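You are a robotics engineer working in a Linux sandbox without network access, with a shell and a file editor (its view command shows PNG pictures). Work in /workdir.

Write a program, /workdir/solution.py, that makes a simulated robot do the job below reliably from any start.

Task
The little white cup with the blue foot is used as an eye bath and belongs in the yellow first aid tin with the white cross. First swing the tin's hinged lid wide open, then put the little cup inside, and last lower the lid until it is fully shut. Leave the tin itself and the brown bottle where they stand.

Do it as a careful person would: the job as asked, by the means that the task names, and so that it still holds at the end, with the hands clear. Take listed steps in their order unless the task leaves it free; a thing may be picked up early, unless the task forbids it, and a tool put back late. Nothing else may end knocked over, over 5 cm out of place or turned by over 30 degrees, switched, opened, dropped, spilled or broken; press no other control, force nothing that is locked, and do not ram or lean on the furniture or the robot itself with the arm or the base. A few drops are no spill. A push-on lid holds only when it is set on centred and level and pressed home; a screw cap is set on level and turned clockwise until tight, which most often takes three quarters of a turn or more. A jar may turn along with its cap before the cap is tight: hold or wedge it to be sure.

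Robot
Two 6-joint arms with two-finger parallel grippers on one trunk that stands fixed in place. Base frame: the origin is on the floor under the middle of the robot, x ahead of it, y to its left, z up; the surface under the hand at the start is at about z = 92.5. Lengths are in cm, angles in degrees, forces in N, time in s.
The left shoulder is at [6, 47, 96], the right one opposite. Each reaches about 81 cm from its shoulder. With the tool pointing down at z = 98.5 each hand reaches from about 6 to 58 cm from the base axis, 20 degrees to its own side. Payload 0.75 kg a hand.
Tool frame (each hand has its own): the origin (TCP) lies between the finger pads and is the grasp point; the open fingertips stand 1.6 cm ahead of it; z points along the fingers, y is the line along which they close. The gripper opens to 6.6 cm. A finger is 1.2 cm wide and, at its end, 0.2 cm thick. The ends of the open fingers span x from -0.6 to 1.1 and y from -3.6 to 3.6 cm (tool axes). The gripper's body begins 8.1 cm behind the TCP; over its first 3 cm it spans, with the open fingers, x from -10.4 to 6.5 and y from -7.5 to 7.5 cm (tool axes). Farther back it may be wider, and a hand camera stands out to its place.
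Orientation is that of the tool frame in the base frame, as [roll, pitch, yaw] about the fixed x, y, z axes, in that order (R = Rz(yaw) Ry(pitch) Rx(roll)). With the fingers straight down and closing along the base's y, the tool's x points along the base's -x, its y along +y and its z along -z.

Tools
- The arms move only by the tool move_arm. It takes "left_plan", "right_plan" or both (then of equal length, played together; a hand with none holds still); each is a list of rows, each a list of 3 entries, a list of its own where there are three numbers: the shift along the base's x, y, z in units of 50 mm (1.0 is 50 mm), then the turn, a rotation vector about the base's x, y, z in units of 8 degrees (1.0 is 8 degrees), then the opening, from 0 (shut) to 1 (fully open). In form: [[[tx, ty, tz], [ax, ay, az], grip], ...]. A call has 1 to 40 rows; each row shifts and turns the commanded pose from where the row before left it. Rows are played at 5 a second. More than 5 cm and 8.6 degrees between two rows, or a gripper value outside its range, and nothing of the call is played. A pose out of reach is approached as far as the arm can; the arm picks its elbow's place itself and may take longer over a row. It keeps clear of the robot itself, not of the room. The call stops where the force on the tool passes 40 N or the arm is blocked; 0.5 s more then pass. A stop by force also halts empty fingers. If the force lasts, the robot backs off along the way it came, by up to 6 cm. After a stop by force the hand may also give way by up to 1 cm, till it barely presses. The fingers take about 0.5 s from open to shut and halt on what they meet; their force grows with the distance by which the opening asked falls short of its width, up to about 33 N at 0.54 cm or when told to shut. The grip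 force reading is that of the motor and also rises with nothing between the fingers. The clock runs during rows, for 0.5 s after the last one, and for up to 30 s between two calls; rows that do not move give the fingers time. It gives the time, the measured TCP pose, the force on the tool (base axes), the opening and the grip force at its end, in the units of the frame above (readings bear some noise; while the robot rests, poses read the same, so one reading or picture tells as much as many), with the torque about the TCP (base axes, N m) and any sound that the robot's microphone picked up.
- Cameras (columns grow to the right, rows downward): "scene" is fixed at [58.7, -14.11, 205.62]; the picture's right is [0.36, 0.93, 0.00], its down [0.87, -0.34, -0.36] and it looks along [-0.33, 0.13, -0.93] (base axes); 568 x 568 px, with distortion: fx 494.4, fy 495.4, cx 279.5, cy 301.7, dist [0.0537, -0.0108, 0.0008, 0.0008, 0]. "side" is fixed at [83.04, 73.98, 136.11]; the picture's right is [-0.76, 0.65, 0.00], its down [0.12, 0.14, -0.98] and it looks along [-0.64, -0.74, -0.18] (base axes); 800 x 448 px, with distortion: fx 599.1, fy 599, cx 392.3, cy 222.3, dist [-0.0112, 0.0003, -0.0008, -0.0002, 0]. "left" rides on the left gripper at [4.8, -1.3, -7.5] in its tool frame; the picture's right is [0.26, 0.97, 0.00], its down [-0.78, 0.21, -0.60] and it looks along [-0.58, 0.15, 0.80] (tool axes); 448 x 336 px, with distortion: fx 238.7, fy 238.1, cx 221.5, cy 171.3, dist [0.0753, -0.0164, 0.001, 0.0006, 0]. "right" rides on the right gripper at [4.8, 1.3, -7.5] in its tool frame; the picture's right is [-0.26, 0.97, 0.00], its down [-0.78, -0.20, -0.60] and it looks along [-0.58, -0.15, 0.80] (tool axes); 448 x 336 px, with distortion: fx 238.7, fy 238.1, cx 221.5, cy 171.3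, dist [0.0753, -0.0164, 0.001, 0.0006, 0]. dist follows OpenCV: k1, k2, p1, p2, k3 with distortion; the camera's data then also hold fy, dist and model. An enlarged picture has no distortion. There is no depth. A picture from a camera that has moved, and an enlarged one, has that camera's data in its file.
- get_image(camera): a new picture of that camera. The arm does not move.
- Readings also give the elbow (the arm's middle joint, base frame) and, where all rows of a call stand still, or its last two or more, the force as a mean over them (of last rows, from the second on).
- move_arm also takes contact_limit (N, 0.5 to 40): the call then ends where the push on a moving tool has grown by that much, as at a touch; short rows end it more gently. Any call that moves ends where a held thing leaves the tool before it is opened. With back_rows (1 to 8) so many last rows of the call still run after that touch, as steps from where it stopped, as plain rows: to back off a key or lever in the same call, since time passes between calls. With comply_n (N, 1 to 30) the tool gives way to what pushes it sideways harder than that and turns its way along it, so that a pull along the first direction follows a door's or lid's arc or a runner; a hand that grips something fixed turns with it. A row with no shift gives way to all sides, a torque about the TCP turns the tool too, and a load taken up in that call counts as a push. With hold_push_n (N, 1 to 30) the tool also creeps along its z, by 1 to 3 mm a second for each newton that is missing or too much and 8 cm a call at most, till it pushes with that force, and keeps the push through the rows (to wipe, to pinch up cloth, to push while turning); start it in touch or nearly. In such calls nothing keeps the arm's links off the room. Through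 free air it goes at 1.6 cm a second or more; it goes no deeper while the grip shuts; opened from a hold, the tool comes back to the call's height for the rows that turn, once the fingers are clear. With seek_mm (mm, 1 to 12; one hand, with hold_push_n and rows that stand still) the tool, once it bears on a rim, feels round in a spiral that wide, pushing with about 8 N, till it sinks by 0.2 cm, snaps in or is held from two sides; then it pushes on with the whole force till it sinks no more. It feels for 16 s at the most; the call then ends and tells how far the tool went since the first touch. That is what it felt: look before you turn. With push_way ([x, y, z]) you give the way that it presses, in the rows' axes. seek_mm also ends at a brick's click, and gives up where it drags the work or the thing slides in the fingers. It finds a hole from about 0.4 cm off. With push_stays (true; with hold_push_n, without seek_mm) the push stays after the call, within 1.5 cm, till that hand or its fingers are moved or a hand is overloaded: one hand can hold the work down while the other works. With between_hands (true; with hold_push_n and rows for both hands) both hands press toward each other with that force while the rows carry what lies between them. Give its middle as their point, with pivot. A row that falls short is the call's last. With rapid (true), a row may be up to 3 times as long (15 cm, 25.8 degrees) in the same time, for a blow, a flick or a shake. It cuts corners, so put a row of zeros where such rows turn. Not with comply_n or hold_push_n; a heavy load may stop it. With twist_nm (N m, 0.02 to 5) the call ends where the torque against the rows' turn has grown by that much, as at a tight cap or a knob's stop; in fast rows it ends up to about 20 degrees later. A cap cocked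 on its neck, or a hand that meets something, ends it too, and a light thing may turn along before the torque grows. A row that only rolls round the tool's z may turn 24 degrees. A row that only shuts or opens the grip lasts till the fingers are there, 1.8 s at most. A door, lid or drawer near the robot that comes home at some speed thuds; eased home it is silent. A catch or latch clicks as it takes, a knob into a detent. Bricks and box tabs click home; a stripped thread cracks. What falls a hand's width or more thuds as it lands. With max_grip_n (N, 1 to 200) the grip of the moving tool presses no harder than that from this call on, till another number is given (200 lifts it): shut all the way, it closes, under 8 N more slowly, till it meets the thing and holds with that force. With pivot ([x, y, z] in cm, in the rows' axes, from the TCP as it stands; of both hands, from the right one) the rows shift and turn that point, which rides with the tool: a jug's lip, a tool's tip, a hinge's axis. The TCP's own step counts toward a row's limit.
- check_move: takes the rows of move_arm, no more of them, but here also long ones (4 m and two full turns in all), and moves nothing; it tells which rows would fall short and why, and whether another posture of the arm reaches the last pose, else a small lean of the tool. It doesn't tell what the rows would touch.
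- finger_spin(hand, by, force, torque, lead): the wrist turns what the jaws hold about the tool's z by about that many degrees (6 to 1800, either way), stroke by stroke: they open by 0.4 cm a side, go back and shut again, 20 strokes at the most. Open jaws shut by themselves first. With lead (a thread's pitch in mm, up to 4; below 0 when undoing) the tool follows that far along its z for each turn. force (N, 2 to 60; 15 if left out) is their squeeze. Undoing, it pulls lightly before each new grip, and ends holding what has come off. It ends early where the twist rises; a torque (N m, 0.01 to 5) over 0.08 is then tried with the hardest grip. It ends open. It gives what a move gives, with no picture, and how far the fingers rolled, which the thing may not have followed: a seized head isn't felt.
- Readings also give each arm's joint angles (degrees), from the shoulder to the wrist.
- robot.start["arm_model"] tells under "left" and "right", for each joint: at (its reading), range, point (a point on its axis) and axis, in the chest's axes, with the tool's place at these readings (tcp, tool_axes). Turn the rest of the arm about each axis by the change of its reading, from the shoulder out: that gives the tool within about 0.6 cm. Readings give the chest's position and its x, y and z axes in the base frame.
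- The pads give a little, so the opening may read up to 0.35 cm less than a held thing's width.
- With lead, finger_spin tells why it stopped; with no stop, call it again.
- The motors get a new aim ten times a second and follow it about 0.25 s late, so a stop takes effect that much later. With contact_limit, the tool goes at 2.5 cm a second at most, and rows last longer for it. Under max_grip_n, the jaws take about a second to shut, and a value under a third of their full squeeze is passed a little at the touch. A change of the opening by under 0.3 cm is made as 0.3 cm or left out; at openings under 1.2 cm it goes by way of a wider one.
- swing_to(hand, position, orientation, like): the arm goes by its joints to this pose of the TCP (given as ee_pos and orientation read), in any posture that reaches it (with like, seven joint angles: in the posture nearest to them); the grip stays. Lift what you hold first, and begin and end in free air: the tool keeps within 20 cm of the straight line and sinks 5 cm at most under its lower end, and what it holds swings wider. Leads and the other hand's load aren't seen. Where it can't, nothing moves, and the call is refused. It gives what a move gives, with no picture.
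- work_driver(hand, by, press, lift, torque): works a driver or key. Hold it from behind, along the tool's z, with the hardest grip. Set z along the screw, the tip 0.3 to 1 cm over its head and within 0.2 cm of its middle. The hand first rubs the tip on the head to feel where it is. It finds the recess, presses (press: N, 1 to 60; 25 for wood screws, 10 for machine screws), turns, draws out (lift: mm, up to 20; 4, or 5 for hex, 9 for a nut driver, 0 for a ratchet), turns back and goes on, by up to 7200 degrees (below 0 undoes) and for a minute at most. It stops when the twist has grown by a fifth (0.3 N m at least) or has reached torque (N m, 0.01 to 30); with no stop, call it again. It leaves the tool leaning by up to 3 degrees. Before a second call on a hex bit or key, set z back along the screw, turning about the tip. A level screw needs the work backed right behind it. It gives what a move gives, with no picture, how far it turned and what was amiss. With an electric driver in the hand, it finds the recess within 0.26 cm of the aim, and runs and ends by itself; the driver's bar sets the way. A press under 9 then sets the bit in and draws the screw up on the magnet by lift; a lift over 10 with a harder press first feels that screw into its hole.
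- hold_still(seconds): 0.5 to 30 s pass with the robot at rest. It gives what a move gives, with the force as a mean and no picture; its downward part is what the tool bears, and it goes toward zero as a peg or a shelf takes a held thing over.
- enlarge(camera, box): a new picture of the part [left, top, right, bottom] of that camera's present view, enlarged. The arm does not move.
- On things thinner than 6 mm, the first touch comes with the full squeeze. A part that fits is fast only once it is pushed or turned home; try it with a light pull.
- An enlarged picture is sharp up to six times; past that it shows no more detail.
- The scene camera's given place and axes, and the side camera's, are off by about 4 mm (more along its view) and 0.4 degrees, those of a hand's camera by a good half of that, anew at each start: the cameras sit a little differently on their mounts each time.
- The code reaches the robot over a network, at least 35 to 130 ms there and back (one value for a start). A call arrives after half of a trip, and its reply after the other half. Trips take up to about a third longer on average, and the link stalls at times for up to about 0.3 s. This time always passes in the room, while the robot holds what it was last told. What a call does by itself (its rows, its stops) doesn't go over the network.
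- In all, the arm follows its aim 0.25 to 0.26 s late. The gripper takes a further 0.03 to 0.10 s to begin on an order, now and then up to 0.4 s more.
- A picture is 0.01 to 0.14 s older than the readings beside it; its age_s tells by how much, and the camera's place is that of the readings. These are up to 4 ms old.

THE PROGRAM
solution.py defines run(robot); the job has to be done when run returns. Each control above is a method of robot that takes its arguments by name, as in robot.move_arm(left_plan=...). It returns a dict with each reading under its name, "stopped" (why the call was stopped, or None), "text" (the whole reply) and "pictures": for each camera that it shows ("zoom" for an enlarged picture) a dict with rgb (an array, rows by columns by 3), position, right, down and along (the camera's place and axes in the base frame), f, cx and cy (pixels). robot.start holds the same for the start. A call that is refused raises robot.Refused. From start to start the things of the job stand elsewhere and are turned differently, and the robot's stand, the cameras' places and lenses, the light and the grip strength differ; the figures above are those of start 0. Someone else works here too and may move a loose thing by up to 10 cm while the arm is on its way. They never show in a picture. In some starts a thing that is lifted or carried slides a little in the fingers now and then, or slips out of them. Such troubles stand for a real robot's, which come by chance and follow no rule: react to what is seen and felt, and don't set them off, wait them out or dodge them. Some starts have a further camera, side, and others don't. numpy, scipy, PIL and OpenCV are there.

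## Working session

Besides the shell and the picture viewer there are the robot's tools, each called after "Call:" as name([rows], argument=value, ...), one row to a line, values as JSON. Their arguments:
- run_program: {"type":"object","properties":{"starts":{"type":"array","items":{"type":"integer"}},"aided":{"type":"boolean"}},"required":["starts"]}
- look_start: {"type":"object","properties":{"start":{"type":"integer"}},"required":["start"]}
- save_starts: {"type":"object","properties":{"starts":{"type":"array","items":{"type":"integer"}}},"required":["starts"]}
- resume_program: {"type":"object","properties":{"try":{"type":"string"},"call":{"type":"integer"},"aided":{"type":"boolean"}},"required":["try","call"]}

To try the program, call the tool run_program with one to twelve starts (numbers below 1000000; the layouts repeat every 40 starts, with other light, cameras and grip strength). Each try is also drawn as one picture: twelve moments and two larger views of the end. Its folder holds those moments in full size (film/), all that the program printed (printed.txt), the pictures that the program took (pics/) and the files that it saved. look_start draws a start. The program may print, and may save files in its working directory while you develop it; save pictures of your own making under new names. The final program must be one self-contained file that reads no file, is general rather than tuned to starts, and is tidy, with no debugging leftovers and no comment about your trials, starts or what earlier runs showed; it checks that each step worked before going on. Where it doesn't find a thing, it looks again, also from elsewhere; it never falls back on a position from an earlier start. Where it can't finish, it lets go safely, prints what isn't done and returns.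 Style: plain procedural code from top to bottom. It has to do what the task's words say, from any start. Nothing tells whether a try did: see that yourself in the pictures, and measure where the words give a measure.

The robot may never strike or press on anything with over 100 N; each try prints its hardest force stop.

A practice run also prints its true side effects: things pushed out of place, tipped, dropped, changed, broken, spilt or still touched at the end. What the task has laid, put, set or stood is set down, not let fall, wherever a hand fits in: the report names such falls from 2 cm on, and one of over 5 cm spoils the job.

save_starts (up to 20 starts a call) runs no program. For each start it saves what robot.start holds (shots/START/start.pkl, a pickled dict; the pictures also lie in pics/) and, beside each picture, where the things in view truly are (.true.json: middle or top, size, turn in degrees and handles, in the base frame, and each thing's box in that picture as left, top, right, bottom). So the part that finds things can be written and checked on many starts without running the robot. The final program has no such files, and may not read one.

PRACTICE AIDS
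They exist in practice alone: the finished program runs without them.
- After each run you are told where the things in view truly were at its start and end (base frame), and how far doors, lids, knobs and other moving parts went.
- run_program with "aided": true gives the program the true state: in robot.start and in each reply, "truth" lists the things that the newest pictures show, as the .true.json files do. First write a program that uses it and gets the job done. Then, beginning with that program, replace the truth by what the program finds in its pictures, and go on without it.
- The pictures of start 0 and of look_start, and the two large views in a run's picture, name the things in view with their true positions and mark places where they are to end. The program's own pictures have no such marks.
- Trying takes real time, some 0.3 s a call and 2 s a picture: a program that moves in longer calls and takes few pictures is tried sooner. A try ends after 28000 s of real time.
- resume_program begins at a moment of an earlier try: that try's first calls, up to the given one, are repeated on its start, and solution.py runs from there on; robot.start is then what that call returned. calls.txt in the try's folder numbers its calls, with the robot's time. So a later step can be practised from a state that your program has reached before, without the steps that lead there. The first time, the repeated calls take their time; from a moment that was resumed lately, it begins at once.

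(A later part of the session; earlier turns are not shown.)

```bash
cd /workdir && cat parts/d_find.py
```

```text
# ---------------------------------------------------------------- finding things

def hide_robot(view, reading, own=None):
    """Mark what the arms cover in a view; own names the hand that carries the camera."""
    for hand in HANDS:
        place, axes = pose_of(reading, hand)
        gap = reading[hand + "_gripper_width"]
        fingers = [finger_shape(side, gap, depths) @ axes.T + place
                   for side in (1, -1) for depths in ((1.6, -2.3), (-2.3, -4.5, -7.2))]
        scale = view["focal"][0] / max(length(place - view["place"]), 1.0)
        mask = silhouette(view, fingers, 5 if hand == own else int(min(1.2 * scale, 30)) + 1)
        if hand != own:
            balls = arm_balls(hand, place, axes)
            for spot, depth, radius in zip(*pixels(view, balls[:, :3]), balls[:, 3]):
                if depth > 10:
                    cv2.circle(mask, spot.astype(int).tolist(), int((radius + 1.2) * view["focal"][0] / depth), 1.0, -1)
        view["hidden"] = np.maximum(view["hidden"], mask)


def search_spans(view, point, reach):
    """Narrowing spans in pixels for a thing at a point that may be off by reach cm."""
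    widest = np.clip(reach * view["focal"][0] / length(point - view["place"]), 6, 45)
    return [int(span) for span in np.geomspace(widest, 3, 6)] + [3]


def counter_spots(step):
    return grid(np.arange(22, 76, step), np.arange(-50, 45, step), [COUNTER])


def spots_near(thing, radius):
    offsets = grid(*2 * [np.arange(-radius, radius, 0.5)])
    return np.c_[thing[:2] + offsets, np.full(len(offsets), COUNTER)][length(offsets) < radius]


def best_spots(spots, scores, least, count):
    """The best-scoring spots that lie apart from each other, with their scores."""
    chosen = []
    while len(chosen) < count and scores.max() > least:
        chosen.append((spots[scores.argmax()], scores.max()))
        scores = np.where(length(spots - chosen[-1][0]) < 5, -np.inf, scores)
    return chosen


def ring(radius, count):
    around = np.linspace(0, 2 * np.pi, count, endpoint=False)
    return radius * np.c_[np.cos(around), np.sin(around)]


def shown_share(view, spots):
    return 1 - sample(view["hidden"], spots, 1.0).mean(axis=-1)


def shown_values(view, measure, spots):
    """A measure at pixel positions, with the mean of the visible ones in place of the hidden ones."""
    shown = sample(view["hidden"], spots, 1.0) < 0.01
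    values = sample(view[measure], spots)
    mean = (values * shown).sum(axis=-1, keepdims=True) / np.maximum(shown.sum(axis=-1, keepdims=True), 1)
    return np.where(shown, values, mean)


def in_and_around(view, parts):
    """Masks of what shows of convex parts, and of a band around them."""
    shown, inside = view["hidden"] == 0, silhouette(view, parts) > 0
    band = silhouette(view, parts, int(0.2 * np.sqrt(inside.sum())) + 3) > 0
    return inside & shown, band & shown & ~inside


def is_wood(view):
    return (view["yellow"] > 0.17) & (view["yellow"] < 0.4) & (view["pale"] > 0.2) & (view["pale"] < 0.55)


def bottle_parts(bottle):
    return [part + [bottle[0], bottle[1], COUNTER] for part in BOTTLE_SHAPE]


def tin_parts(tin, lid):
    hinge = np.vstack([HINGE_SHAPE, swung(HINGE_SHAPE + 1.2 * UP, lid)])
    return [from_tin(tin, part) for part in (BODY_SHAPE, swung(LID_SHAPE, lid), hinge)]


def as_read(parts, error, place):
    """Where parts seem to be for a camera whose reading is off by the error: a turn about the place, and a shift."""
    spin = turn_by(error[:3])
    return [(part + error[3:6] - place) @ spin + place for part in parts]


def find_tin(view, yaws, lids):
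    """The tin as (x, y, yaw, lid angle) from the largest yellow patch, begun from each of these yaws and lid angles."""
    mask = cv2.morphologyEx(((view["yellow"] > 0.4) & (view["hidden"] == 0)).astype(np.uint8),
                            cv2.MORPH_OPEN, np.ones((3, 3), np.uint8))
    _, _, stats, centres = cv2.connectedComponentsWithStats(mask)

    def model(numbers):
        parts = as_read(tin_parts(numbers[:3], numbers[3]), np.r_[numbers[4:], 0, 0, 0], view["place"])
        return [(parts, view["yellow"], view["hidden"])]

    for k in 1 + np.argsort(-stats[1:, cv2.CC_STAT_AREA])[:3]:
        ray = rays(view, centres[k])
        distance = (COUNTER + 12 - view["place"][2]) / min(ray[2], -1e-3)
        middle = view["place"] + distance * ray
        area = stats[k, cv2.CC_STAT_AREA] * (distance / view["focal"][0]) ** 2
        if 15 < middle[0] < 85 and abs(middle[1]) < 55 and 60 < area < 1200:
            doubt = [5, 5, 25, 8 if len(lids) > 1 else 0.01] + 3 * [view["doubt"]]
            fits = [fit_outlines(view, model, np.r_[middle[:2], guess, 0, 0, 0], doubt, search_spans(view, middle, 6))
                    for guess in grid(yaws, lids)]
            numbers, share, count, _ = max(fits, key=lambda fit: fit[1] * fit[2])
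            SHOW(view, model, numbers, share, count, _, "find")
            if share > 0.45 and count > 20:
                return numbers[:4]
    return None


def cross_side(view, tin, bottle):
    """1 if the view shows that the cross is on the tin's +x side, -1 if on the other, 0 if it doesn't tell."""
    camera = into_tin(tin, view["place"])
    side = np.sign(camera[0])
    face = grid([BODY[1, 0]], np.arange(-9.0, 9.1, 0.5), np.arange(1.5, 13.0, 0.5))
    lean = (abs(camera[0]) - face[:, 0]) / np.maximum(camera[2] - face[:, 2], 1.0)
    face = face[lean * (BODY[1, 2] - face[:, 2]) > LID[1, 0] - BODY[1, 0] + 0.1]
    if not len(face):
        return 0
    across, along = np.abs(face[:, 1]), np.abs(face[:, 2] - CROSS_HEIGHT)
    inset = np.maximum(np.minimum(across, along) - CROSS_BAR, np.maximum(across, along) - CROSS_ARM)
    spots = pixels(view, from_tin(tin, face * [side, 1, 1]))[0]
    hidden = view["hidden"] if bottle is None else np.maximum(view["hidden"], silhouette(view, bottle_parts(bottle), 4))
    shown = sample(hidden, spots, 1.0) < 0.01
    on, off = shown & (inset < -0.5), shown & (inset > 1.0)
    if min(on.sum(), off.sum()) < 30 or np.linalg.eigvalsh(np.cov(spots[on].T))[0] < 2.0:
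        return 0
    yellow, light = sample(view["yellow"], spots), sample(view["light"], spots)
    if np.mean(yellow[off] > 0.45) < 0.6:
        return 0
    if np.mean(yellow[on] > 0.45) > 0.9:
        return -int(side)
    white = (yellow[on] < 0.3) & (light[on] > np.median(light[off]) - 0.3)
    return int(side) if white.mean() > 0.5 else 0


def find_bottle(view):
    """The bottle's (x, y), by its dark shoulder and cap; the counter shows through its body."""
    spots = counter_spots(0.8)
    (shoulder, depth), (cap, _) = pixels(view, spots + 12.0 * UP), pixels(view, spots + 16.5 * UP)
    scale = (view["focal"][0] / np.maximum(depth, 5.0))[:, None, None]
    inner = np.concatenate([shoulder[:, None] + scale * ring(2.2, 10), cap[:, None] + scale * ring(0.9, 5)], axis=1)
    outer = shoulder[:, None] + scale * ring(4.3, 16)
    scores = np.percentile(shown_values(view, "light", outer), 35, axis=1) - shown_values(view, "light", inner).mean(axis=1)
    on_wood = sample(is_wood(view).astype(np.float32), outer).mean(axis=1) > 0.25
    scores[~on_wood | (shown_share(view, inner) < 0.5) | (depth < 5)] = 0
    best = (0.45, None)
    for spot, _ in best_spots(spots, scores, 0.3, 8):
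        bottle, share, _, _ = fit_outlines(view, lambda xy: [(bottle_parts(xy)[1:], -0.4 * view["light"], view["hidden"])],
                                           spot[:2], [1.5, 1.5], search_spans(view, spot, 1.5))
        inside, around = in_and_around(view, bottle_parts(bottle)[1:])
        if inside.sum() > 40 and around.any():
            darker = np.median(view["light"][around]) - np.percentile(view["light"][inside], 70)
            merit = min(darker, 0.6) * is_wood(view)[around].mean() + 0.4 * share
            if merit > best[0]:
                best = (merit, bottle)
    return best[1]


def cup_frame(cup):
    """The foot's middle and the axes of a cup at (x, y, heading, lean); lean is 0 when it stands.

    x and y are those of the bowl's middle, and a lying cup's mouth points along the heading.
    """
    axes = turn("z", cup[2]) @ turn("y", cup[3])
    lowest = min((part @ axes[2]).min() for part in CUP_SHAPE)
    return np.r_[cup[:2] - BOWL_HEIGHT * axes[:2, 2], COUNTER - lowest], axes


def bowl_middle(cup):
    foot, axes = cup_frame(cup)
    return foot + BOWL_HEIGHT * axes[:, 2]


def cup_parts(foot, axes):
    return [part @ axes.T + foot for part in CUP_SHAPE]


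def cup_likeness(view, parts):
    """How well the colours in and around these parts suit a white bowl with a blue foot."""
    inside, around = in_and_around(view, parts)
    bowl = inside & (silhouette(view, parts[:1]) > 0)
    if bowl.sum() < 20 or not around.any():
        return 0.0
    pale = np.clip((view["pale"] - np.percentile(view["pale"][around], 30)) / 0.3, 0, 1)
    blue = view["blue"] > 0.12
    overlap = pale[inside].sum() / (inside.sum() + pale[around].sum())
    colour = (np.sum(blue & inside & ~bowl) - 2 * np.sum(blue & (bowl | around))) / bowl.sum()
    return (overlap + colour) * min(1.0, 0.4 + is_wood(view)[around].mean())


def find_cup(view, spots):
    """The cup as (x, y, heading, lean): a pale, bright disc of its size on the wood at one of these spots."""
    centre, depth = pixels(view, spots + 3.3 * UP)
    scale = (view["focal"][0] / np.maximum(depth, 5.0))[:, None, None]
    inner = centre[:, None] + scale * np.vstack([ring(0.7, 4), ring(1.6, 8)])
    rim, outer = (centre[:, None] + scale * ring(radius, 16) for radius in (2.0, 3.8))
    around = shown_values(view, "pale", outer)
    scores = shown_values(view, "pale", inner).mean(axis=1) - np.percentile(around, (50, 75), axis=1).mean(axis=0)
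    bright = shown_values(view, "light", rim).max(axis=1) > np.median(shown_values(view, "light", outer), axis=1) - 0.45
    scores[~bright | (np.percentile(around, 25, axis=1) > 0.55) | (depth < 5)
           | (shown_share(view, inner) < 0.6) | (shown_share(view, outer) < 0.4)] = 0
    best = (0.6, None)
    for spot, _ in best_spots(spots, scores, 0.17, 3):
        for heading, lean in [(0, 0)] + [(heading, LYING) for heading in range(0, 360, 45)]:
            def model(n):
                return [(cup_parts(*cup_frame(np.r_[n, lean])), view["pale"], view["hidden"])]
            cup, share, _, _ = fit_outlines(view, model, [spot[0], spot[1], heading], [1.5, 1.5, 25],
                                            search_spans(view, spot, 1.5)[::2])
            cup = np.r_[cup, lean]
            merit = cup_likeness(view, cup_parts(*cup_frame(cup))) + (0.0 if lean else 0.08)
            if share > 0.3 and merit > best[0]:
                best = (merit, cup)
    return best[1]


def shows_cup_inside(view, tin, lid):
    """Whether a patch of the cup's white or blue shows through the open tin's mouth."""
    mouth = silhouette(view, [from_tin(tin, MOUTH_SHAPE)]) > 0
    shown = mouth & (view["hidden"] == 0) & (silhouette(view, tin_parts(tin, lid)[1:2], 3) == 0)
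    scale = view["focal"][0] / length(from_tin(tin, ROLL_TOPS[1]) - view["place"])
    patch = cv2.blur((shown & (view["pale"] > 0.72)).astype(np.float32), (int(3 * scale),) * 2)
    DBG.append(("inside", patch.max()))
    return patch.max() > 0.6


def counter_maps(view, things):
    """The distance of each cell (1 cm, from MAP_CORNER) from the clutter at the back, and spots with bare wood around."""
    x, y = np.indices(MAP_SIZE) + MAP_CORNER[:, None, None]
    spots = pixels(view, np.stack([x, y, np.full(MAP_SIZE, COUNTER)], axis=-1))[0]
    covered = sample(silhouette(view, things, 4), spots) > 0.5
    wood = sample(view["hidden"], spots, 1.0) < 0.01
    beside = wood & ~covered & (sample(silhouette(view, things, 16), spots) > 0.5)
    for measure, leeway in (("pale", 0.13), ("yellow", 0.09)):
        values = sample(cv2.blur(view[measure], (3, 3)), spots)
        wood &= np.abs(values - np.median(values[beside])) < leeway
    # A wall shelf may hide the back of the counter from a camera that looks down from over there.
    wood &= (x < BACK_OF_COUNTER) | (x + view["place"][0] < 2 * BACK_OF_COUNTER + 10)
    bare = cv2.morphologyEx((wood | covered).astype(np.uint8), cv2.MORPH_CLOSE, np.ones((3, 3), np.uint8))
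    bare = cv2.morphologyEx(bare, cv2.MORPH_OPEN, np.ones((9, 9), np.uint8))
    clutter = (bare == 0) & (x >= BACK_OF_COUNTER) & (y <= y[bare > 0].max(initial=0.0))
    apart, inside, from_edge, from_things = (cv2.distanceTransform(mask.astype(np.uint8), cv2.DIST_L2, 5)
                                             for mask in (~clutter, clutter, bare, ~covered))
    free = (from_edge > 5) & (from_things > 3) & (x % 4 == 0) & (y % 5 == 0) & (x < BACK_OF_COUNTER) & (np.abs(y) < 35)
    return apart - inside, np.c_[x[free], y[free]]
```

```bash
cd /workdir && cat parts/e_plan.py
```

```text
# ---------------------------------------------------------------- choosing poses and paths

def cylinder_distance(points, aside, top):
    """Distance from an upright thing, given the distance beside it and the height of its top."""
    above = points[..., 2] - top
    return np.hypot(np.maximum(aside, 0), np.maximum(above, 0)) + np.minimum(np.maximum(aside, above), 0)


def clearance(room, balls, lid):
    """The least distance of balls from the counter and the things on it, and from its cluttered back."""
    centres = balls[..., :3]
    distances = [centres[..., 2] - COUNTER]
    if room["tin"] is not None:
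        local = into_tin(room["tin"], centres)
        distances += [np.maximum(box_distance(local, BODY), -box_distance(local, HOLLOW)),
                      box_distance(swung(local, -np.asarray(lid)[..., None]), LID)]
    for name, radius, height in (("bottle", BOTTLE_RADIUS + 0.5, BOTTLE_HEIGHT), ("cup", CUP_RADIUS + 1, CUP_HEIGHT)):
        if room[name] is not None:
            distances.append(cylinder_distance(centres, length(centres[..., :2] - room[name][:2]) - radius, COUNTER + height))
    aside = sample(room["clutter"], (centres[..., :2] - MAP_CORNER)[..., ::-1], 20.0)
    return ((np.min(distances, axis=0) - balls[..., 3]).min(axis=-1),
            (cylinder_distance(centres, aside, APPLIANCE_TOP) - balls[..., 3]).min(axis=-1))


def tightness(margin, wanted):
    """No cost for the wanted margin or more, and a steeply rising one for less."""
    return np.maximum(wanted / np.maximum(margin, 0.1) - 1, 0) + 20 * np.maximum(0.1 - margin, 0)


def pose_risks(room, hand, places, axes, lid, tips, tip_room):
    """For poses of the TCP, a cost for the nearness of the arm's limits and of things to the arm and its tips."""
    arm, arm_back = clearance(room, arm_balls(hand, places, axes), lid)
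    tip, tip_back = clearance(room, placed(tips, places, axes), lid)
    return (tightness(joints_for(hand, places, axes)[1], 2.3) + tightness(arm, max(tip_room, 3.0))
            + tightness(tip, tip_room) + 0.5 * np.maximum(3.0 - np.minimum(arm_back, tip_back), 0))


def path_risks(room, hand, places, axes, lid, tips, tip_room):
    """The worst risk along each of many short paths; very high for those that the arm can't follow."""
    axes = np.broadcast_to(axes, places.shape + (3,))
    joints, slack = joints_for(hand, places, axes)
    able = (slack.min(axis=1) > 0.1) & (np.abs(np.diff(joints, axis=1)).max(axis=(1, 2), initial=0) < 70)
    risks = 1000 - slack.min(axis=1)
    if able.any():
        risks[able] = pose_risks(room, hand, places[able], axes[able], lid, tips, tip_room).max(axis=1)
    return risks


def search(cost, bounds):
    """The least cost within bounds and the numbers that give it; cost takes many rows of numbers at once.

    The best of many random guesses are improved by random steps, and fewer of them are kept in each round.
    """
    random, (low, high), size = np.random.default_rng(0), np.transpose(bounds), len(bounds)
    best = random.uniform(low, high, (300 * size, size))
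    costs = cost(best)
    for kept in np.geomspace(9 * size, 3, 4 * size).astype(int):
        order, shape = np.argsort(costs)[:kept], (36 * size // kept, kept, size)
        steps = random.normal(size=shape) * 10 ** random.uniform(-2.2, -0.5, shape) * (random.random(shape) < 0.6)
        tried = np.clip(best[order] + steps * (high - low), low, high)
        costs = np.vstack([costs[order], cost(tried.reshape(-1, size)).reshape(-1, kept)])
        best, costs = np.vstack([best[None, order], tried])[costs.argmin(axis=0), np.arange(kept)], costs.min(axis=0)
    return costs.min(), best[costs.argmin()]


def cheapest(options, what):
    """The rest of the option with the least cost, which comes first in each."""
    cost, *rest = min(options, key=lambda option: option[0])
    DBG.append(cost)
    if cost > TOO_RISKY:
        raise Unfinished("no arm can safely reach " + what)
    return rest


def plan_travel(room, hand, start, goal, tips):
    """Poses from one set of joint angles to another, raised on the way as far as the things in between need."""
    paths = []
    for early, shoulder, elbow, level in grid((0, 0.15, 0.33), (0, -5, -10, -17, -26), (-10, 0, 10, 20), (0, 1)):
        detour = np.array([0, shoulder, elbow, 0, -level * (shoulder + elbow), 0])
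        first, second = (np.clip(start + share * (goal - start) + detour, JOINT_LOW + 4, JOINT_HIGH - 4)
                         for share in (early, 1 - early))
        paths.append(np.vstack([between(start, first, 8), between(first, second, 24), between(second, goal, 8)]))
    places, axes = tool_pose(hand, np.array(paths))
    risks = pose_risks(room, hand, places, axes, room["lid"], tips, FREE_ROOM + 1)
    best = np.argmin(risks.max(axis=1) + 3 * risks.mean(axis=1) + 0.02 * length(np.diff(places, axis=1)).sum(axis=1))
    if risks[best].max() > max(TOO_RISKY, risks[best, 0] + 1, risks[best, -1] + 1):
        raise Unfinished(f"there is no free way for the {hand} arm")
    return list(zip(places[best], axes[best]))


def view_costs(camera, places, axes, points):
    """The share of the points that a hand camera would miss from each pose."""
    if points is None:
        return 0.0
    mount, along = camera
    toward = (points - places[:, None]) @ axes - mount
    aside = np.degrees(np.arccos(np.clip(toward @ along / length(toward), -1, 1)))
    return np.mean(np.clip((aside - 30) / 15, 0, 1) + aside / 300, axis=-1)


def plan_staging(room, hand, camera, place, axes, tips, points):
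    """A place in free air with a view of the points, joined by a clear straight way to a pose close to the work."""
    def cost(offsets):
        way = place + offsets[:, None] * np.linspace(0.1, 1.0, 7)[:, None]
        return (2 * pose_risks(room, hand, way, axes, room["lid"], tips, 1.5).mean(axis=1)
                + 2 * pose_risks(room, hand, way[:, -1], axes, room["lid"], tips, FREE_ROOM)
                + 3 * view_costs(camera, way[:, -1], axes, points) + 0.08 * length(offsets))
    return place + search(cost, [(-16, 16), (-16, 16), (-5, 16)])[1]


def plan_look(room, cameras, point, directions, distance):
    """A hand and its pose for a look at a point from about one of these directions."""
    directions = np.array(directions) / length(directions)[:, None]
    axes = aim(*grid(np.arange(-120, 121, 15), np.arange(0, 91, 15), np.arange(-180, 180, 45)).T)
    options = []
    for hand, (mount, along) in cameras.items():
        places = point - axes @ (mount + distance * along)
        costs = (path_risks(room, hand, places[:, None], axes[:, None], room["lid"], finger_balls(FULL_GAP), FREE_ROOM + 1)
                 + 10 * (1 + (axes @ along @ directions.T).min(axis=1)))
        options.append((costs.min(), hand, places[costs.argmin()], axes[costs.argmin()]))
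    return cheapest(options, "a place to look from")


def lifting_path(room, side, numbers):
    """Places, axes and lid angles that take the lower fingertip up the wall, under the lip, round the hinge and away.

    The numbers are the place along the lip and the hand's slant to the wall, its pitch and its lean.
    """
    tin, lid, wall = room["tin"], room["lid"], BODY[1, 0] - room["depth"]
    across, slant, pitch, lean = np.moveaxis(numbers, -1, 0)[..., None]
    axes = aim(tin[2] + 180 + slant, pitch, lean - 90 * side)
    toward_wall = -np.sign(axes[..., 0] @ turn("z", tin[2])[:, :1])
    tip = [FINGER[0, 1:3].mean(), side * FULL_GAP / 2, FINGER[0, 0]] + toward_wall * [np.ptp(FINGER[0, 1:3]) / 2, 0, 0]
    climb = swung([[wall + 2.0, 0, 12.0], [wall + 1.5, 0, 10.5], [wall + 0.7, 0, 11.5], [wall, 0, 13.2]], lid)
    angles = lid + (WIDE_OPEN - lid) * np.r_[0.0, 0.07, 0.14, np.linspace(0.25, 1, 9)]
    radii = np.interp(angles, (0, 14, 34), (wall - HINGE[0], wall - HINGE[0] - 0.2, 9.7))
    arc = swung(HINGE + radii[:, None] * [1, 0, 0], angles)
    points = np.vstack([climb, arc, arc[-1] + [2.5, 0.0, 0.0]]) + across[..., None] * [0, 1, 0]
    back = np.r_[3.0, 1.0, np.zeros(len(climb) + len(arc) - 2), 3.0]
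    places = from_tin(tin, points) - apply(axes, tip) - back[:, None] * axes[..., 2]
    return places, np.broadcast_to(axes, places.shape + (3,)), np.r_[[lid] * len(climb), angles, WIDE_OPEN]


def plan_opening(room, cameras):
    """The hand and its path for lifting the lid."""
    options, some = [], [0, 1, 3, 6, 8, 10, 12, 14, -2, -1]
    for hand, side in itertools.product(HANDS, (1, -1)):
        def cost(numbers):
            places, axes, lids = lifting_path(room, side, numbers)
            across, slant, pitch, lean = numbers.T
            camera_out = into_tin(room["tin"], places[:, 3] + axes[:, 3] @ cameras[hand][0])[:, 0] - BODY[1, 0]
            return (path_risks(room, hand, places[:, some], axes[:, some], lids[some], finger_balls(FULL_GAP, side), 0.7)
                    + (slant / 70) ** 4 + ((pitch - 8) / 18) ** 2 + (lean / 30) ** 2 + (across / 11) ** 6
                    + 0.5 * np.maximum(6 - camera_out, 0))
        least, numbers = search(cost, [(-11.2, 11.2), (-100, 100), (-5, 35), (-25, 25)])
        options.append((least, hand, *lifting_path(room, side, numbers)))
        DBG.append((hand, side, least, numbers))
    return cheapest(options, "the lip of the lid")


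def shutting_path(room, numbers, steps):
    """Places, axes and lid angles that bring the shut fingers behind the lid, lower it and rise again.

    The numbers are the place along the lid, the hand's heading, pitch and roll, and its pitch at the end.
    """
    across, heading, pitch, roll, last_pitch = np.moveaxis(numbers, -1, 0)[..., None]
    done = np.r_[0.0, 0.0, np.linspace(0, 1, steps), 1.0]
    lids = room["lid"] * (1 - done)
    axes = aim(heading, pitch + done * (last_pitch - pitch), roll)
    points = np.tile([HINGE[0] + 9.0, 0.0, LID[1, 2] + 0.3], (len(done), 1))
    points[[0, 1, -1]] += [[1.5, 0.0, 2.0], [0.0, 0.0, 1.6], [0.0, 0.0, 2.0]]
    back = np.r_[4.0, np.zeros(steps + 1), 2.0]
    tips = from_tin(room["tin"], swung(points + across[..., None] * [0, 1, 0], lids))
    return tips - axes @ [FINGER[0, 1:3].mean(), 0.0, FINGER[0, 0]] - back[:, None] * axes[..., 2], axes, lids


def plan_shutting(room):
    """The hand and its path for lowering the lid."""
    options = []
    for hand in HANDS:
        def cost(numbers):
            across, _, pitch, roll, last_pitch = numbers.T
            return (path_risks(room, hand, *shutting_path(room, numbers, 5), finger_balls(0.0, 1, -1), 0.8)
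                    + 0.5 * (across / 10) ** 4 + 0.3 * (roll / 180) ** 2 + 0.5 * (1 - last_pitch / 90) ** 2
                    + 0.5 * ((last_pitch - pitch) / 45) ** 2)
        least, numbers = search(cost, [(-10, 10), (-135, 135), (0, 90), (-190, 190), (30, 90)])
        options.append((least, hand, *shutting_path(room, numbers, 13)))
        DBG.append((hand, least, numbers))
    return cheapest(options, "the back of the lid")


def picking_path(cup, grips, spins):
    """Places and axes that come to a cup and rise with it, for grips (poses of the TCP in the cup's frame)."""
    foot, frame = cup_frame(cup)
    frames = frame @ turn("z", spins)
    grasp, axes = foot + apply(frames, grips[0]), frames @ grips[1]
    return np.stack([grasp - 7.5 * axes[..., 2], grasp - 3.5 * axes[..., 2], grasp, grasp + 5 * UP], axis=-2), axes


def picking_costs(room, hand, cup, grips):
    """For each grip the least cost of picking the cup up, and the turn about the cup's axis that gives it."""
    spins = np.arange(0, 360, 10)
    places, axes = picking_path(cup, [part[:, None] for part in grips], spins)
    risks = path_risks(dict(room, cup=None), hand, places.reshape(-1, 4, 3), axes.reshape(-1, 1, 3, 3), room["lid"],
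                       finger_balls(FULL_GAP), 1.2).reshape(-1, len(spins))
    return risks.min(axis=1) + 1.5 * (1 + grips[1][:, 2, 2]), spins[risks.argmin(axis=1)]


def lowering_path(seat, numbers):
    """The cup's foot and axes on its way down to a seat (the same two at rest there).

    The numbers are its turn about its axis, its nod and lean, its offset from the seat, and the nod and offset
    that it has on top of these at the start.
    """
    spin, nod, lean, x, y, z, first_nod, first_x, first_y = np.moveaxis(numbers, -1, 0)[..., None]
    ahead = np.linspace(1, 0, 5)
    frames = seat[1][..., None, :, :] @ turn("z", spin) @ turn("y", nod + ahead * first_nod) @ turn("x", lean)
    rise = z + FOOT_RADIUS * np.radians(np.hypot(nod, lean)) + ahead * 8.5
    return seat[0][..., None, :] + np.stack([x + ahead * first_x, y + ahead * first_y, rise], axis=-1), frames


def hand_path(feet, frames, grip):
    return feet + apply(frames, grip[0][..., None, :]), frames @ grip[1][..., None, :, :]


def plan_lowering(room, hand, grips, grip_costs, seats):
    """The least cost of setting the cup on one of the seats (foot, axes, cost), with the grip, seat and path."""
    room = dict(room, cup=None)
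    feet, frames, seat_costs = (np.array(part) for part in zip(*seats))

    def cost(numbers):
        grip, seat = numbers[:, :2].astype(int).T
        _, nod, lean, x, y, z, first_nod, first_x, first_y = numbers[:, 2:].T
        path = lowering_path((feet[seat], frames[seat]), numbers[:, 2:])
        return (path_risks(room, hand, *hand_path(*path, [part[grip] for part in grips]), room["lid"], finger_balls(LOOSE_GAP), 1.3)
                + tightness(clearance(room, placed(CUP_BALLS, *path), room["lid"])[0].min(axis=1), 1.8)
                + grip_costs[grip] + seat_costs[seat] + (nod / 10) ** 2 + (lean / 5) ** 2 + (x * x + y * y) / 0.4
                + (z / 0.8) ** 2 + (first_nod / 25) ** 2 + (first_x ** 2 + first_y ** 2) / 15)

    least, numbers = search(cost, [(0, len(grip_costs) - 0.01), (0, len(seats) - 0.01), (-270, 270), (-16, 16), (-9, 9),
                                   (-0.7, 0.7), (-0.7, 0.7), (0, 1.3), (-25, 25), (-4, 4), (-4, 4)])
    grip, seat = numbers[:2].astype(int)
    DBG.append((hand, least, numbers))
    return least, grip, seats[seat], lowering_path((feet[seat], frames[seat]), numbers[2:])


def tin_seats(room):
    """The floor of the tin is taken by bandage rolls, so the cup is stood on one of them."""
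    return [(top, np.eye(3), 0.0) for top in from_tin(room["tin"], ROLL_TOPS)]


def counter_seats(room, hand, onward_hand, onward_grip):
    """Free spots from which the cup can be taken on; a lying cup may first be turned with its mouth to the arm."""
    seats = []
    for spot in room["free spots"]:
        cost = picking_costs(room, onward_hand, np.r_[spot, 0, 0], onward_grip)[0][0]
        seats.append((*cup_frame(np.r_[spot, 0, 0]), cost))
        if room["cup"][3]:
            heading = np.degrees(np.arctan2(*(SHOULDER[hand][:2] - spot)[::-1]))
            seats.append((*cup_frame(np.r_[spot, heading, LYING]), cost + 2 * RELAY_COST))
    return sorted(seats, key=lambda seat: seat[2])


def plan_carrying(room):
    """The hand, its grip and turn for picking the cup up, and the seats to take it to.

    Where no hand does well both at the cup and in the tin, the cup is first taken to a better spot on the counter.
    """
    picks = {hand: picking_costs(room, hand, room["cup"], GRIPS) for hand in HANDS}
    options = [(*plan_lowering(room, hand, GRIPS, picks[hand][0], tin_seats(room))[:2], hand, tin_seats(room)) for hand in HANDS]
    direct = min(option[0] for option in options)
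    if direct > RELAY_COST and len(room["free spots"]):
        onward, grip, last = min((*plan_lowering(room, hand, GRIPS, 1.5 * (1 + GRIPS[1][:, 2, 2]), tin_seats(room))[:2], hand)
                                 for hand in HANDS)
        for hand in HANDS if direct > onward + RELAY_COST else ():
            seats = counter_seats(room, hand, last, [part[[grip]] for part in GRIPS])
            cost, first_grip, seat, _ = plan_lowering(room, hand, GRIPS, picks[hand][0], seats)
            options.append((cost + onward + RELAY_COST, first_grip, hand, [seat]))
    grip, hand, seats = cheapest(options, "the cup and the tin")
    return hand, [part[grip] for part in GRIPS], picks[hand][1][grip], seats
```

```bash
cd /workdir && cat parts/f_move.py parts/g_look.py
```

```text
# ---------------------------------------------------------------- moving

def command(rig, hand, poses, rest=0):
    """Lead the tool through poses, counted from where it is read, so that each call also takes up the arm's sag."""
    place, axes = pose_of(rig["reading"], hand)
    grip, rows = rig["gaps"][hand] / FULL_GAP, []
    for next_place, next_axes in poses:
        shift, spin = next_place - place, turn_between(axes, next_axes)
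        count = int(max(length(shift) / 3.5, length(spin) / 7.5)) + 1
        rows += [[(shift / count / 5).tolist(), (spin / count / 8).tolist(), grip]] * count
        place, axes = next_place, next_axes
    rows += [[[0.0] * 3, [0.0] * 3, grip]] * rest
    for first in range(0, len(rows), 40):
        rig["reading"] = rig["robot"].move_arm(**{hand + "_plan": rows[first:first + 40]})
        if rig["grips"][hand] is not None and rig["reading"][hand + "_gripper_width"] < LEAST_HELD:
            rig["grips"][hand] = None
            raise Unfinished("the cup slipped out of the fingers")
        if rig["reading"]["stopped"]:
            raise Unfinished(f"the {hand} arm was stopped ({rig['reading']['stopped']})")


def set_gap(rig, hand, gap):
    rig["gaps"][hand], rig["grips"][hand] = gap, None
    command(rig, hand, [], rest=4)
    return rig["reading"][hand + "_gripper_width"]


def off_by(rig, hand, place, axes):
    """How far the tool is read from a pose, with five degrees counted as a centimetre."""
    now_place, now_axes = pose_of(rig["reading"], hand)
    return np.hypot(length(place - now_place), length(turn_between(now_axes, axes)) / 5)


def settle(rig, hand, place, axes, tolerance):
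    """Go to a pose and correct toward the tolerance, without building up a hard push on what may be in the way."""
    pushed = 0.0
    for _ in range(5):
        command(rig, hand, [(place, axes)])
        off = off_by(rig, hand, place, axes)
        pushed += off
        if off < tolerance or pushed > 4.0:
            break
    if off > 2.5:
        raise Unfinished(f"the {hand} arm doesn't get where it should")


def true_pose(rig, hand):
    """The hand's pose after allowing for its error: a turn about its wrist, and a shift."""
    (place, axes), error = pose_of(rig["reading"], hand), rig["errors"][hand]
    true_axes = turn_by(error[:3]) @ axes
    return place - error[3:] + WRIST_TO_TCP * (true_axes - axes)[:, 2], true_axes


def reading_for(rig, hand, place, axes):
    """The reading at which the hand truly has this pose; at full stretch it is leaned a little toward the shoulder."""
    error = rig["errors"][hand]
    read_axes = turn_by(-error[:3]) @ axes
    place = place + error[3:] + WRIST_TO_TCP * (read_axes - axes)[:, 2]
    for _ in range(12):
        wrist = place - WRIST_TO_TCP * read_axes[:, 2] - SHOULDER[hand]
        if length(wrist) > LONGEST_REACH - 0.3:
            about = np.cross(read_axes[:, 2], wrist)
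            read_axes = turn_by(0.5 * about / length(about)) @ read_axes
    return place, read_axes


def creep(rig, hand, places, axes, step, tolerance):
    """Go through true poses in short straight steps, catching up at each of them."""
    place, now_axes = true_pose(rig, hand)
    for next_place, next_axes in zip(places, np.broadcast_to(axes, (len(places), 3, 3))):
        shift, spin = next_place - place, turn_between(now_axes, next_axes)
        count = int(max(length(shift), length(spin) / 5) / step) + 1
        for share in np.arange(1, count + 1) / count:
            settle(rig, hand, *reading_for(rig, hand, place + share * shift, turn_by(share * spin) @ now_axes), tolerance)
        place, now_axes = next_place, next_axes


def touch_down(rig, hand):
    """Lower the hand in small steps until it has borne on something for five of them, then ease the push."""
    heights = []
    while len(heights) < 6 or (heights[-6] - heights[-1] > 0.3 and len(heights) < 24):
        place, axes = pose_of(rig["reading"], hand)
        command(rig, hand, [(place - 0.25 * UP, axes)])
        heights.append(pose_of(rig["reading"], hand)[0][2])
    DBG.append(("heights", np.array(heights)))
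    place, axes = pose_of(rig["reading"], hand)
    command(rig, hand, [(place + 0.8 * UP, axes)])


def cup_in_hand(grip):
    """The cup's foot and axes in the tool frame, for a grip (the TCP's pose in the cup's frame)."""
    return -grip[0] @ grip[1], grip[1].T


def tips_of(rig, hand):
    """Balls that cover a hand's fingers and what they hold."""
    fingers, grip = finger_balls(rig["reading"][hand + "_gripper_width"]), rig["grips"][hand]
    if grip is None:
        return fingers
    return np.vstack([fingers, placed(np.vstack([CUP_BALLS, [0.0, 0.0, 1.0, FOOT_RADIUS]]), *cup_in_hand(grip))])


def travel(rig, room, hand, place, axes):
    """Go to a pose in free air on a way that keeps clear of everything."""
    rig["errors"][hand] = np.zeros(6)
    for _ in range(3):
        start, goal = (joints_for(hand, *pose)[0] for pose in (pose_of(rig["reading"], hand), (place, axes)))
        poses = plan_travel(room, hand, start, goal, tips_of(rig, hand))
        way = np.cumsum([0] + [length(b[0] - a[0]) / 2 + length(turn_between(a[1], b[1])) / 5 for a, b in zip(poses, poses[1:])])
        command(rig, hand, [poses[k] for k in np.flatnonzero(np.diff(way // 1)) + 1] + [(place, axes)], rest=1)
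        if off_by(rig, hand, place, axes) < 4:
            return settle(rig, hand, place, axes, 0.7)
    raise Unfinished(f"the {hand} arm doesn't get where it should")


def park(rig, room, hands=HANDS):
    """Take hands back to where they began, out of the cameras' way, and open them if they are empty."""
    for hand in hands:
        place, axes = pose_of(rig["robot"].start, hand)
        if off_by(rig, hand, place, axes) > 3:
            travel(rig, room, hand, place, axes)
        if rig["grips"][hand] is None and rig["gaps"][hand] < FULL_GAP:
            set_gap(rig, hand, FULL_GAP)


def go(rig, room, hand, place, axes):
    """Bring one hand to a pose in free air, with the other one out of its way."""
    park(rig, room, [other for other in HANDS if other != hand])
    travel(rig, room, hand, place, axes)


def come_near(rig, room, hand, place, axes, points):
    """Bring a hand to free air near a pose at the work, with these points in its camera's view."""
    go(rig, room, hand, plan_staging(room, hand, rig["cameras"][hand], place, axes, tips_of(rig, hand), points), axes)
    rig["at work"] = hand


def withdraw(rig, room):
    """Draw the hand that is at the work straight back into free air."""
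    hand = rig["at work"]
    if hand is not None:
        place, axes = true_pose(rig, hand)
        creep(rig, hand, [plan_staging(room, hand, rig["cameras"][hand], place, axes, tips_of(rig, hand), None)], axes, 2.5, 1.2)
        rig["at work"] = None


# ---------------------------------------------------------------- looking

def camera_mount(start, hand):
    """A hand camera's place and line of sight in the tool frame."""
    place, axes = pose_of(start, hand)
    picture = start["pictures"][hand]
    return (picture["position"] - place) @ axes, picture["along"] @ axes


def in_tool_frame(view, place, axes):
    return dict(view, place=(view["place"] - place) @ axes, axes=view["axes"] @ axes)


def mount_error(start, hand):
    """How far off (tool frame) a hand camera sees its own open fingertips."""
    view = in_tool_frame(make_view(start["pictures"][hand]), *pose_of(start, hand))
    hidden = np.maximum(view["hidden"], silhouette(view, [finger_shape(side, FULL_GAP, (-1.8, -4.5, -7.0)) for side in (1, -1)], 6))
    offset, share, _, _ = fit_outlines(
        view, lambda n: [([finger_shape(side, FULL_GAP, (1.6, -2.3)) + n for side in (1, -1)], -view["light"], hidden)],
        np.zeros(3), [0.3] * 3, (16, 12, 8, 5, 3, 3))
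    return offset if share > 0.5 else np.zeros(3)


def sight_grip(rig, hand, view):
    """Find how the cup sits in the fingers by now, and mark what it hides."""
    own = in_tool_frame(view, *pose_of(rig["reading"], hand))
    place, axes = rig["grips"][hand]

    def grip_of(numbers):
        spin = turn("y", numbers[0]) @ turn("x", numbers[1])
        return spin @ (place - BOWL_HEIGHT * UP) + BOWL_HEIGHT * UP + numbers[2:], spin @ axes

    def model(numbers):
        return [(cup_parts(*cup_in_hand(grip_of(numbers))), own["pale"], own["hidden"])]

    fits = [fit_outlines(own, model, [nod, 0, 0, 0, 0], [8, 3, 0.6, 0.15, 0.6], (24, 16, 10, 6, 3, 3)) for nod in (0, -20, 20)]
    numbers, share, count, _ = max(fits, key=lambda fit: fit[2])
    SHOW(own, model, numbers, share, count, _, "grip")
    if share > 0.5:
        rig["grips"][hand] = grip_of(numbers)
    view["hidden"] = np.maximum(view["hidden"], silhouette(own, cup_parts(*cup_in_hand(rig["grips"][hand])), 6))


def look(rig, camera):
    """A camera's view, with what the robot hides in it."""
    view = make_view(rig["robot"].get_image(camera=camera)["pictures"][camera])
    if camera in HANDS:
        view["place"] -= pose_of(rig["reading"], camera)[1] @ rig["mount errors"][camera]
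        view["doubt"] = 4.0
    hide_robot(view, rig["reading"], camera)
    if rig["grips"].get(camera) is not None:
        sight_grip(rig, camera, view)
    return view


def look_closer(rig, view, parts):
    """An enlarged view of these parts from the scene camera, or its whole view if they are out of it."""
    spots = pixels(view, np.vstack(parts))[0]
    size = np.array(view["light"].shape[::-1])
    low, high = np.clip([spots.min(axis=0) - 40, spots.max(axis=0) + 40], 0, size).astype(int).tolist()
    if min(high[0] - low[0], high[1] - low[1]) < 40:
        return view
    view = make_view(rig["robot"].enlarge(camera="scene", box=low + high)["pictures"]["zoom"])
    hide_robot(view, rig["reading"])
    return view


def look_from(rig, room, point, directions, distance):
    """Bring a hand camera to look at a point from about one of these directions; gives the hand."""
    hand, place, axes = plan_look(room, rig["cameras"], point, directions, distance)
    go(rig, room, hand, place, axes)
    return hand


def wrist_of(rig, hand):
    place, axes = pose_of(rig["reading"], hand)
    return place - WRIST_TO_TCP * axes[:, 2]


def put_right(rig, hand, view):
    """A hand camera's view from where that camera truly is."""
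    error, wrist = rig["errors"][hand], wrist_of(rig, hand)
    spin = turn_by(error[:3])
    return dict(view, place=wrist + spin @ (view["place"] - wrist) - error[3:], axes=view["axes"] @ spin.T)


def sight_tin(rig, room, hand, view, lids=None):
    """Fit the tin in a hand camera's view to learn the hand's error against it, and the lid's angle from these guesses.

    With no error known yet, the fit is begun from several turns of the hand. Tells whether the tin was seen.
    """
    tin, wrist = room["tin"], wrist_of(rig, hand)
    camera = into_tin(tin, view["place"])

    def model(numbers):
        parts = as_read(tin_parts(tin, numbers[6]), numbers, wrist)
        hidden = view["hidden"]
        if room["bottle"] is not None and length(room["bottle"] - view["place"][:2]) < length(camera[:2]) + 5:
            hidden = np.maximum(hidden, silhouette(view, as_read(bottle_parts(room["bottle"]), numbers, wrist), 8))
        layers = [(parts, view["yellow"], hidden)]
        if room["front known"] and camera[0] > BODY[1, 0] + 2:
            layers.append((as_read([from_tin(tin, bar) for bar in CROSS_SHAPE], numbers, wrist), -view["yellow"], hidden))
        if room["lid"] > OPEN_ENOUGH and not room["cup inside"]:
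            beyond = 1 - silhouette(view, as_read([from_tin(tin, MOUTH_SHAPE)], numbers, wrist))
            layers.append((as_read([from_tin(tin, roll) for roll in ROLL_SHAPE], numbers, wrist), view["pale"],
                           np.max([hidden, beyond, silhouette(view, parts[1:2])], axis=0)))
        return layers

    if rig["errors"][hand].any():
        guesses, doubt, spans = [rig["errors"][hand]], [1, 1, 1, 0.4, 0.4, 0.4], (20, 12, 8, 5, 3, 3)
    else:
        guesses = np.c_[np.vstack([np.zeros(3), 4.5 * np.eye(3), -4.5 * np.eye(3)]), np.zeros((7, 3))]
        doubt, spans = [3.5, 3.5, 3.5, 1.2, 1.2, 1.0], (40, 28, 18, 12, 8, 5, 3, 3)
    lid_doubt = 5.0 if lids else 1.5 if room["lid"] else 0.01
    fits = [fit_outlines(view, model, np.r_[guess, lid], doubt + [lid_doubt], spans) for guess in guesses for lid in lids or [room["lid"]]]
    numbers, share, count, _ = max(fits, key=lambda fit: fit[1] * fit[2])
    SHOW(view, model, numbers, share, count, _, "tin")
    if share < 0.45 or count < 25:
        return False
    rig["errors"][hand] = numbers[:6]
    if lids:
        room["lid"] = float(numbers[6]) if numbers[6] > SHUT_ENOUGH else 0.0
    return True


def check_tin(rig, room, hand, lids=None):
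    """Take a hand camera's view, which has to show the tin; gives that view put right."""
    view = look(rig, hand)
    if not sight_tin(rig, room, hand, view, lids):
        raise Unfinished("the hand camera doesn't show the tin where it was seen")
    return put_right(rig, hand, view)


def check_cup(rig, room, hand):
    """Fit the cup in a hand camera's view to learn the hand's error against it. The cup has to be where it was seen."""
    view, cup, wrist = look(rig, hand), room["cup"], wrist_of(rig, hand)
    guess, doubt, before = rig["errors"][hand], [2, 2, 2, 0.6, 0.6, 0.6], true_pose(rig, hand)[0]
    first = not guess.any()
    if first:
        seen = find_cup(view, spots_near(cup, 5.0))
        if seen is None:
            room["not the cup"].append(cup)
            raise Unfinished("the cup isn't where it was seen")
        guess, doubt = np.r_[np.zeros(3), seen[:2] - cup[:2], 0.0], [4, 4, 4, 1.5, 1.5, 1.5]

    def model(numbers):
        return [(as_read(cup_parts(*cup_frame(cup)), numbers, wrist), view["pale"], view["hidden"])]

    error, share, count, _ = fit_outlines(view, model, guess, doubt, (24, 16, 10, 6, 3, 3))
    SHOW(view, model, error, share, count, _, "cup")
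    if share < 0.55 or count < 20:
        raise Unfinished("the cup isn't as it was seen")
    earlier, rig["errors"][hand] = rig["errors"][hand], error
    if not first and length(true_pose(rig, hand)[0] - before) > 1.2:
        rig["errors"][hand] = earlier
        raise Unfinished("the cup has moved")


def lookouts(rig, room, scene):
    """The scene camera's view, then views of one part of the counter after another from a hand camera high above it."""
    yield scene
    for x, y in ((46, -25), (46, 25), (50, 0), (50, -45), (50, 45)):
        hand = look_from(rig, room, np.array([x, y, COUNTER]), [[-0.3, 0, 1]], 42)
        view = look(rig, hand)
        yield put_right(rig, hand, view) if room["tin"] is not None and sight_tin(rig, room, hand, view) else view


def look_for(rig, room, scene, finder):
    """What a finder makes of the first view in which it finds anything, or None."""
    return next((found for found in map(finder, lookouts(rig, room, scene)) if found is not None), None)


def survey_tin(rig, room, scene):
    """Find the tin; where it was seen before, it keeps its front."""
    known = room["tin"] is not None
    yaws = room["tin"][2] + np.array([-25, 0, 25]) if known else np.arange(0, 180, 30)
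    lids = (0, 25, 50, 75, WIDE_OPEN) if room["lid touched"] else (0,)
    found = look_for(rig, room, scene, lambda view: find_tin(view, yaws, lids))
    if found is None:
        raise Unfinished("the tin is nowhere to be seen")
    room["tin"] = found[:3]
    return found[3]


def survey_front(rig, room, scene):
    """The lid's lip is over the cross: find which long side has it, by a hand camera if need be."""
    tin = room["tin"]
    side = cross_side(look_closer(rig, scene, tin_parts(tin, 0)), tin, room["bottle"])
    for slant in (0, 35, -35):
        if not side:
            outward = turn("z", tin[2] + slant)[:, 0]
            hand = look_from(rig, room, from_tin(tin, [0, 0, 9]), [outward + 0.8 * UP, 0.8 * UP - outward], 32)
            side = cross_side(check_tin(rig, room, hand), tin, room["bottle"])
    if not side:
        raise Unfinished("the cross on the tin is nowhere to be seen")
    room["tin"], room["front known"] = tin + [0, 0, 90 - 90 * side], True


def survey_lid(rig, room, seen):
    """Settle the lid's angle. Seen from above, only a wide open lid is sure; else a hand camera looks from lower down."""
    if min(seen, room["lid"]) > OPEN_ENOUGH:
        room["lid"] = seen
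    else:
        directions = turn("z", room["tin"][2] + np.arange(-90, 91, 15))[..., 0] + 0.3 * UP
        hand = look_from(rig, room, from_tin(room["tin"], [0, 0, 13]), directions, 30)
        check_tin(rig, room, hand, sorted({0.0, 12.0, seen, room["lid"]}))


def survey_cup(rig, room, scene):
    """Find the cup on the counter or, once it has been carried, in the open tin."""
    tin, spots = room["tin"], counter_spots(0.6)
    spots = spots[box_distance(into_tin(tin, spots + UP), BODY) > 1.5]
    for place in room["not the cup"]:
        spots = spots[length(spots[:, :2] - place[:2]) > 1.5]
    room["cup"] = find_cup(scene, spots)
    if room["cup"] is not None:
        closer = find_cup(look_closer(rig, scene, cup_parts(*cup_frame(room["cup"]))), spots_near(room["cup"], 2.0))
        room["cup"] = room["cup"] if closer is None else closer
    if room["cup carried"]:
        room["cup inside"] = shows_cup_inside(look_closer(rig, scene, tin_parts(tin, room["lid"])), tin, room["lid"])
        if not room["cup inside"] and room["cup"] is None:
            hand = look_from(rig, room, from_tin(tin, ROLL_TOPS[1]), [UP + 0.2 * turn("z", tin[2])[:, 0]], 32)
            room["cup inside"] = shows_cup_inside(check_tin(rig, room, hand), tin, room["lid"])
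    if room["cup inside"]:
        room["cup"] = None
    elif room["cup"] is None:
        room["cup"] = look_for(rig, room, scene, lambda view: find_cup(view, spots))
        if room["cup"] is None:
            room["not the cup"] = []
            raise Unfinished("the cup is nowhere to be seen")


def survey(rig, room):
    """With both hands out of the way, see where everything is and how far the job has got."""
    park(rig, room)
    scene = look(rig, "scene")
    lid = survey_tin(rig, room, scene)
    bottle = find_bottle(scene) if room["front known"] else look_for(rig, room, scene, find_bottle)
    room["bottle"] = room["bottle"] if bottle is None else bottle
    things = tin_parts(room["tin"], lid) + ([] if room["bottle"] is None else bottle_parts(room["bottle"]))
    cup = find_cup(scene, counter_spots(0.6))
    room["clutter"], room["free spots"] = counter_maps(scene, things + ([] if cup is None else cup_parts(*cup_frame(cup))))
    if not room["front known"]:
        survey_front(rig, room, scene)
    if room["lid touched"]:
        survey_lid(rig, room, lid)
    if not room["cup inside"] and holder(rig) is None:
        survey_cup(rig, room, scene)


def holder(rig):
    return next((hand for hand in HANDS if rig["grips"][hand] is not None), None)
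```

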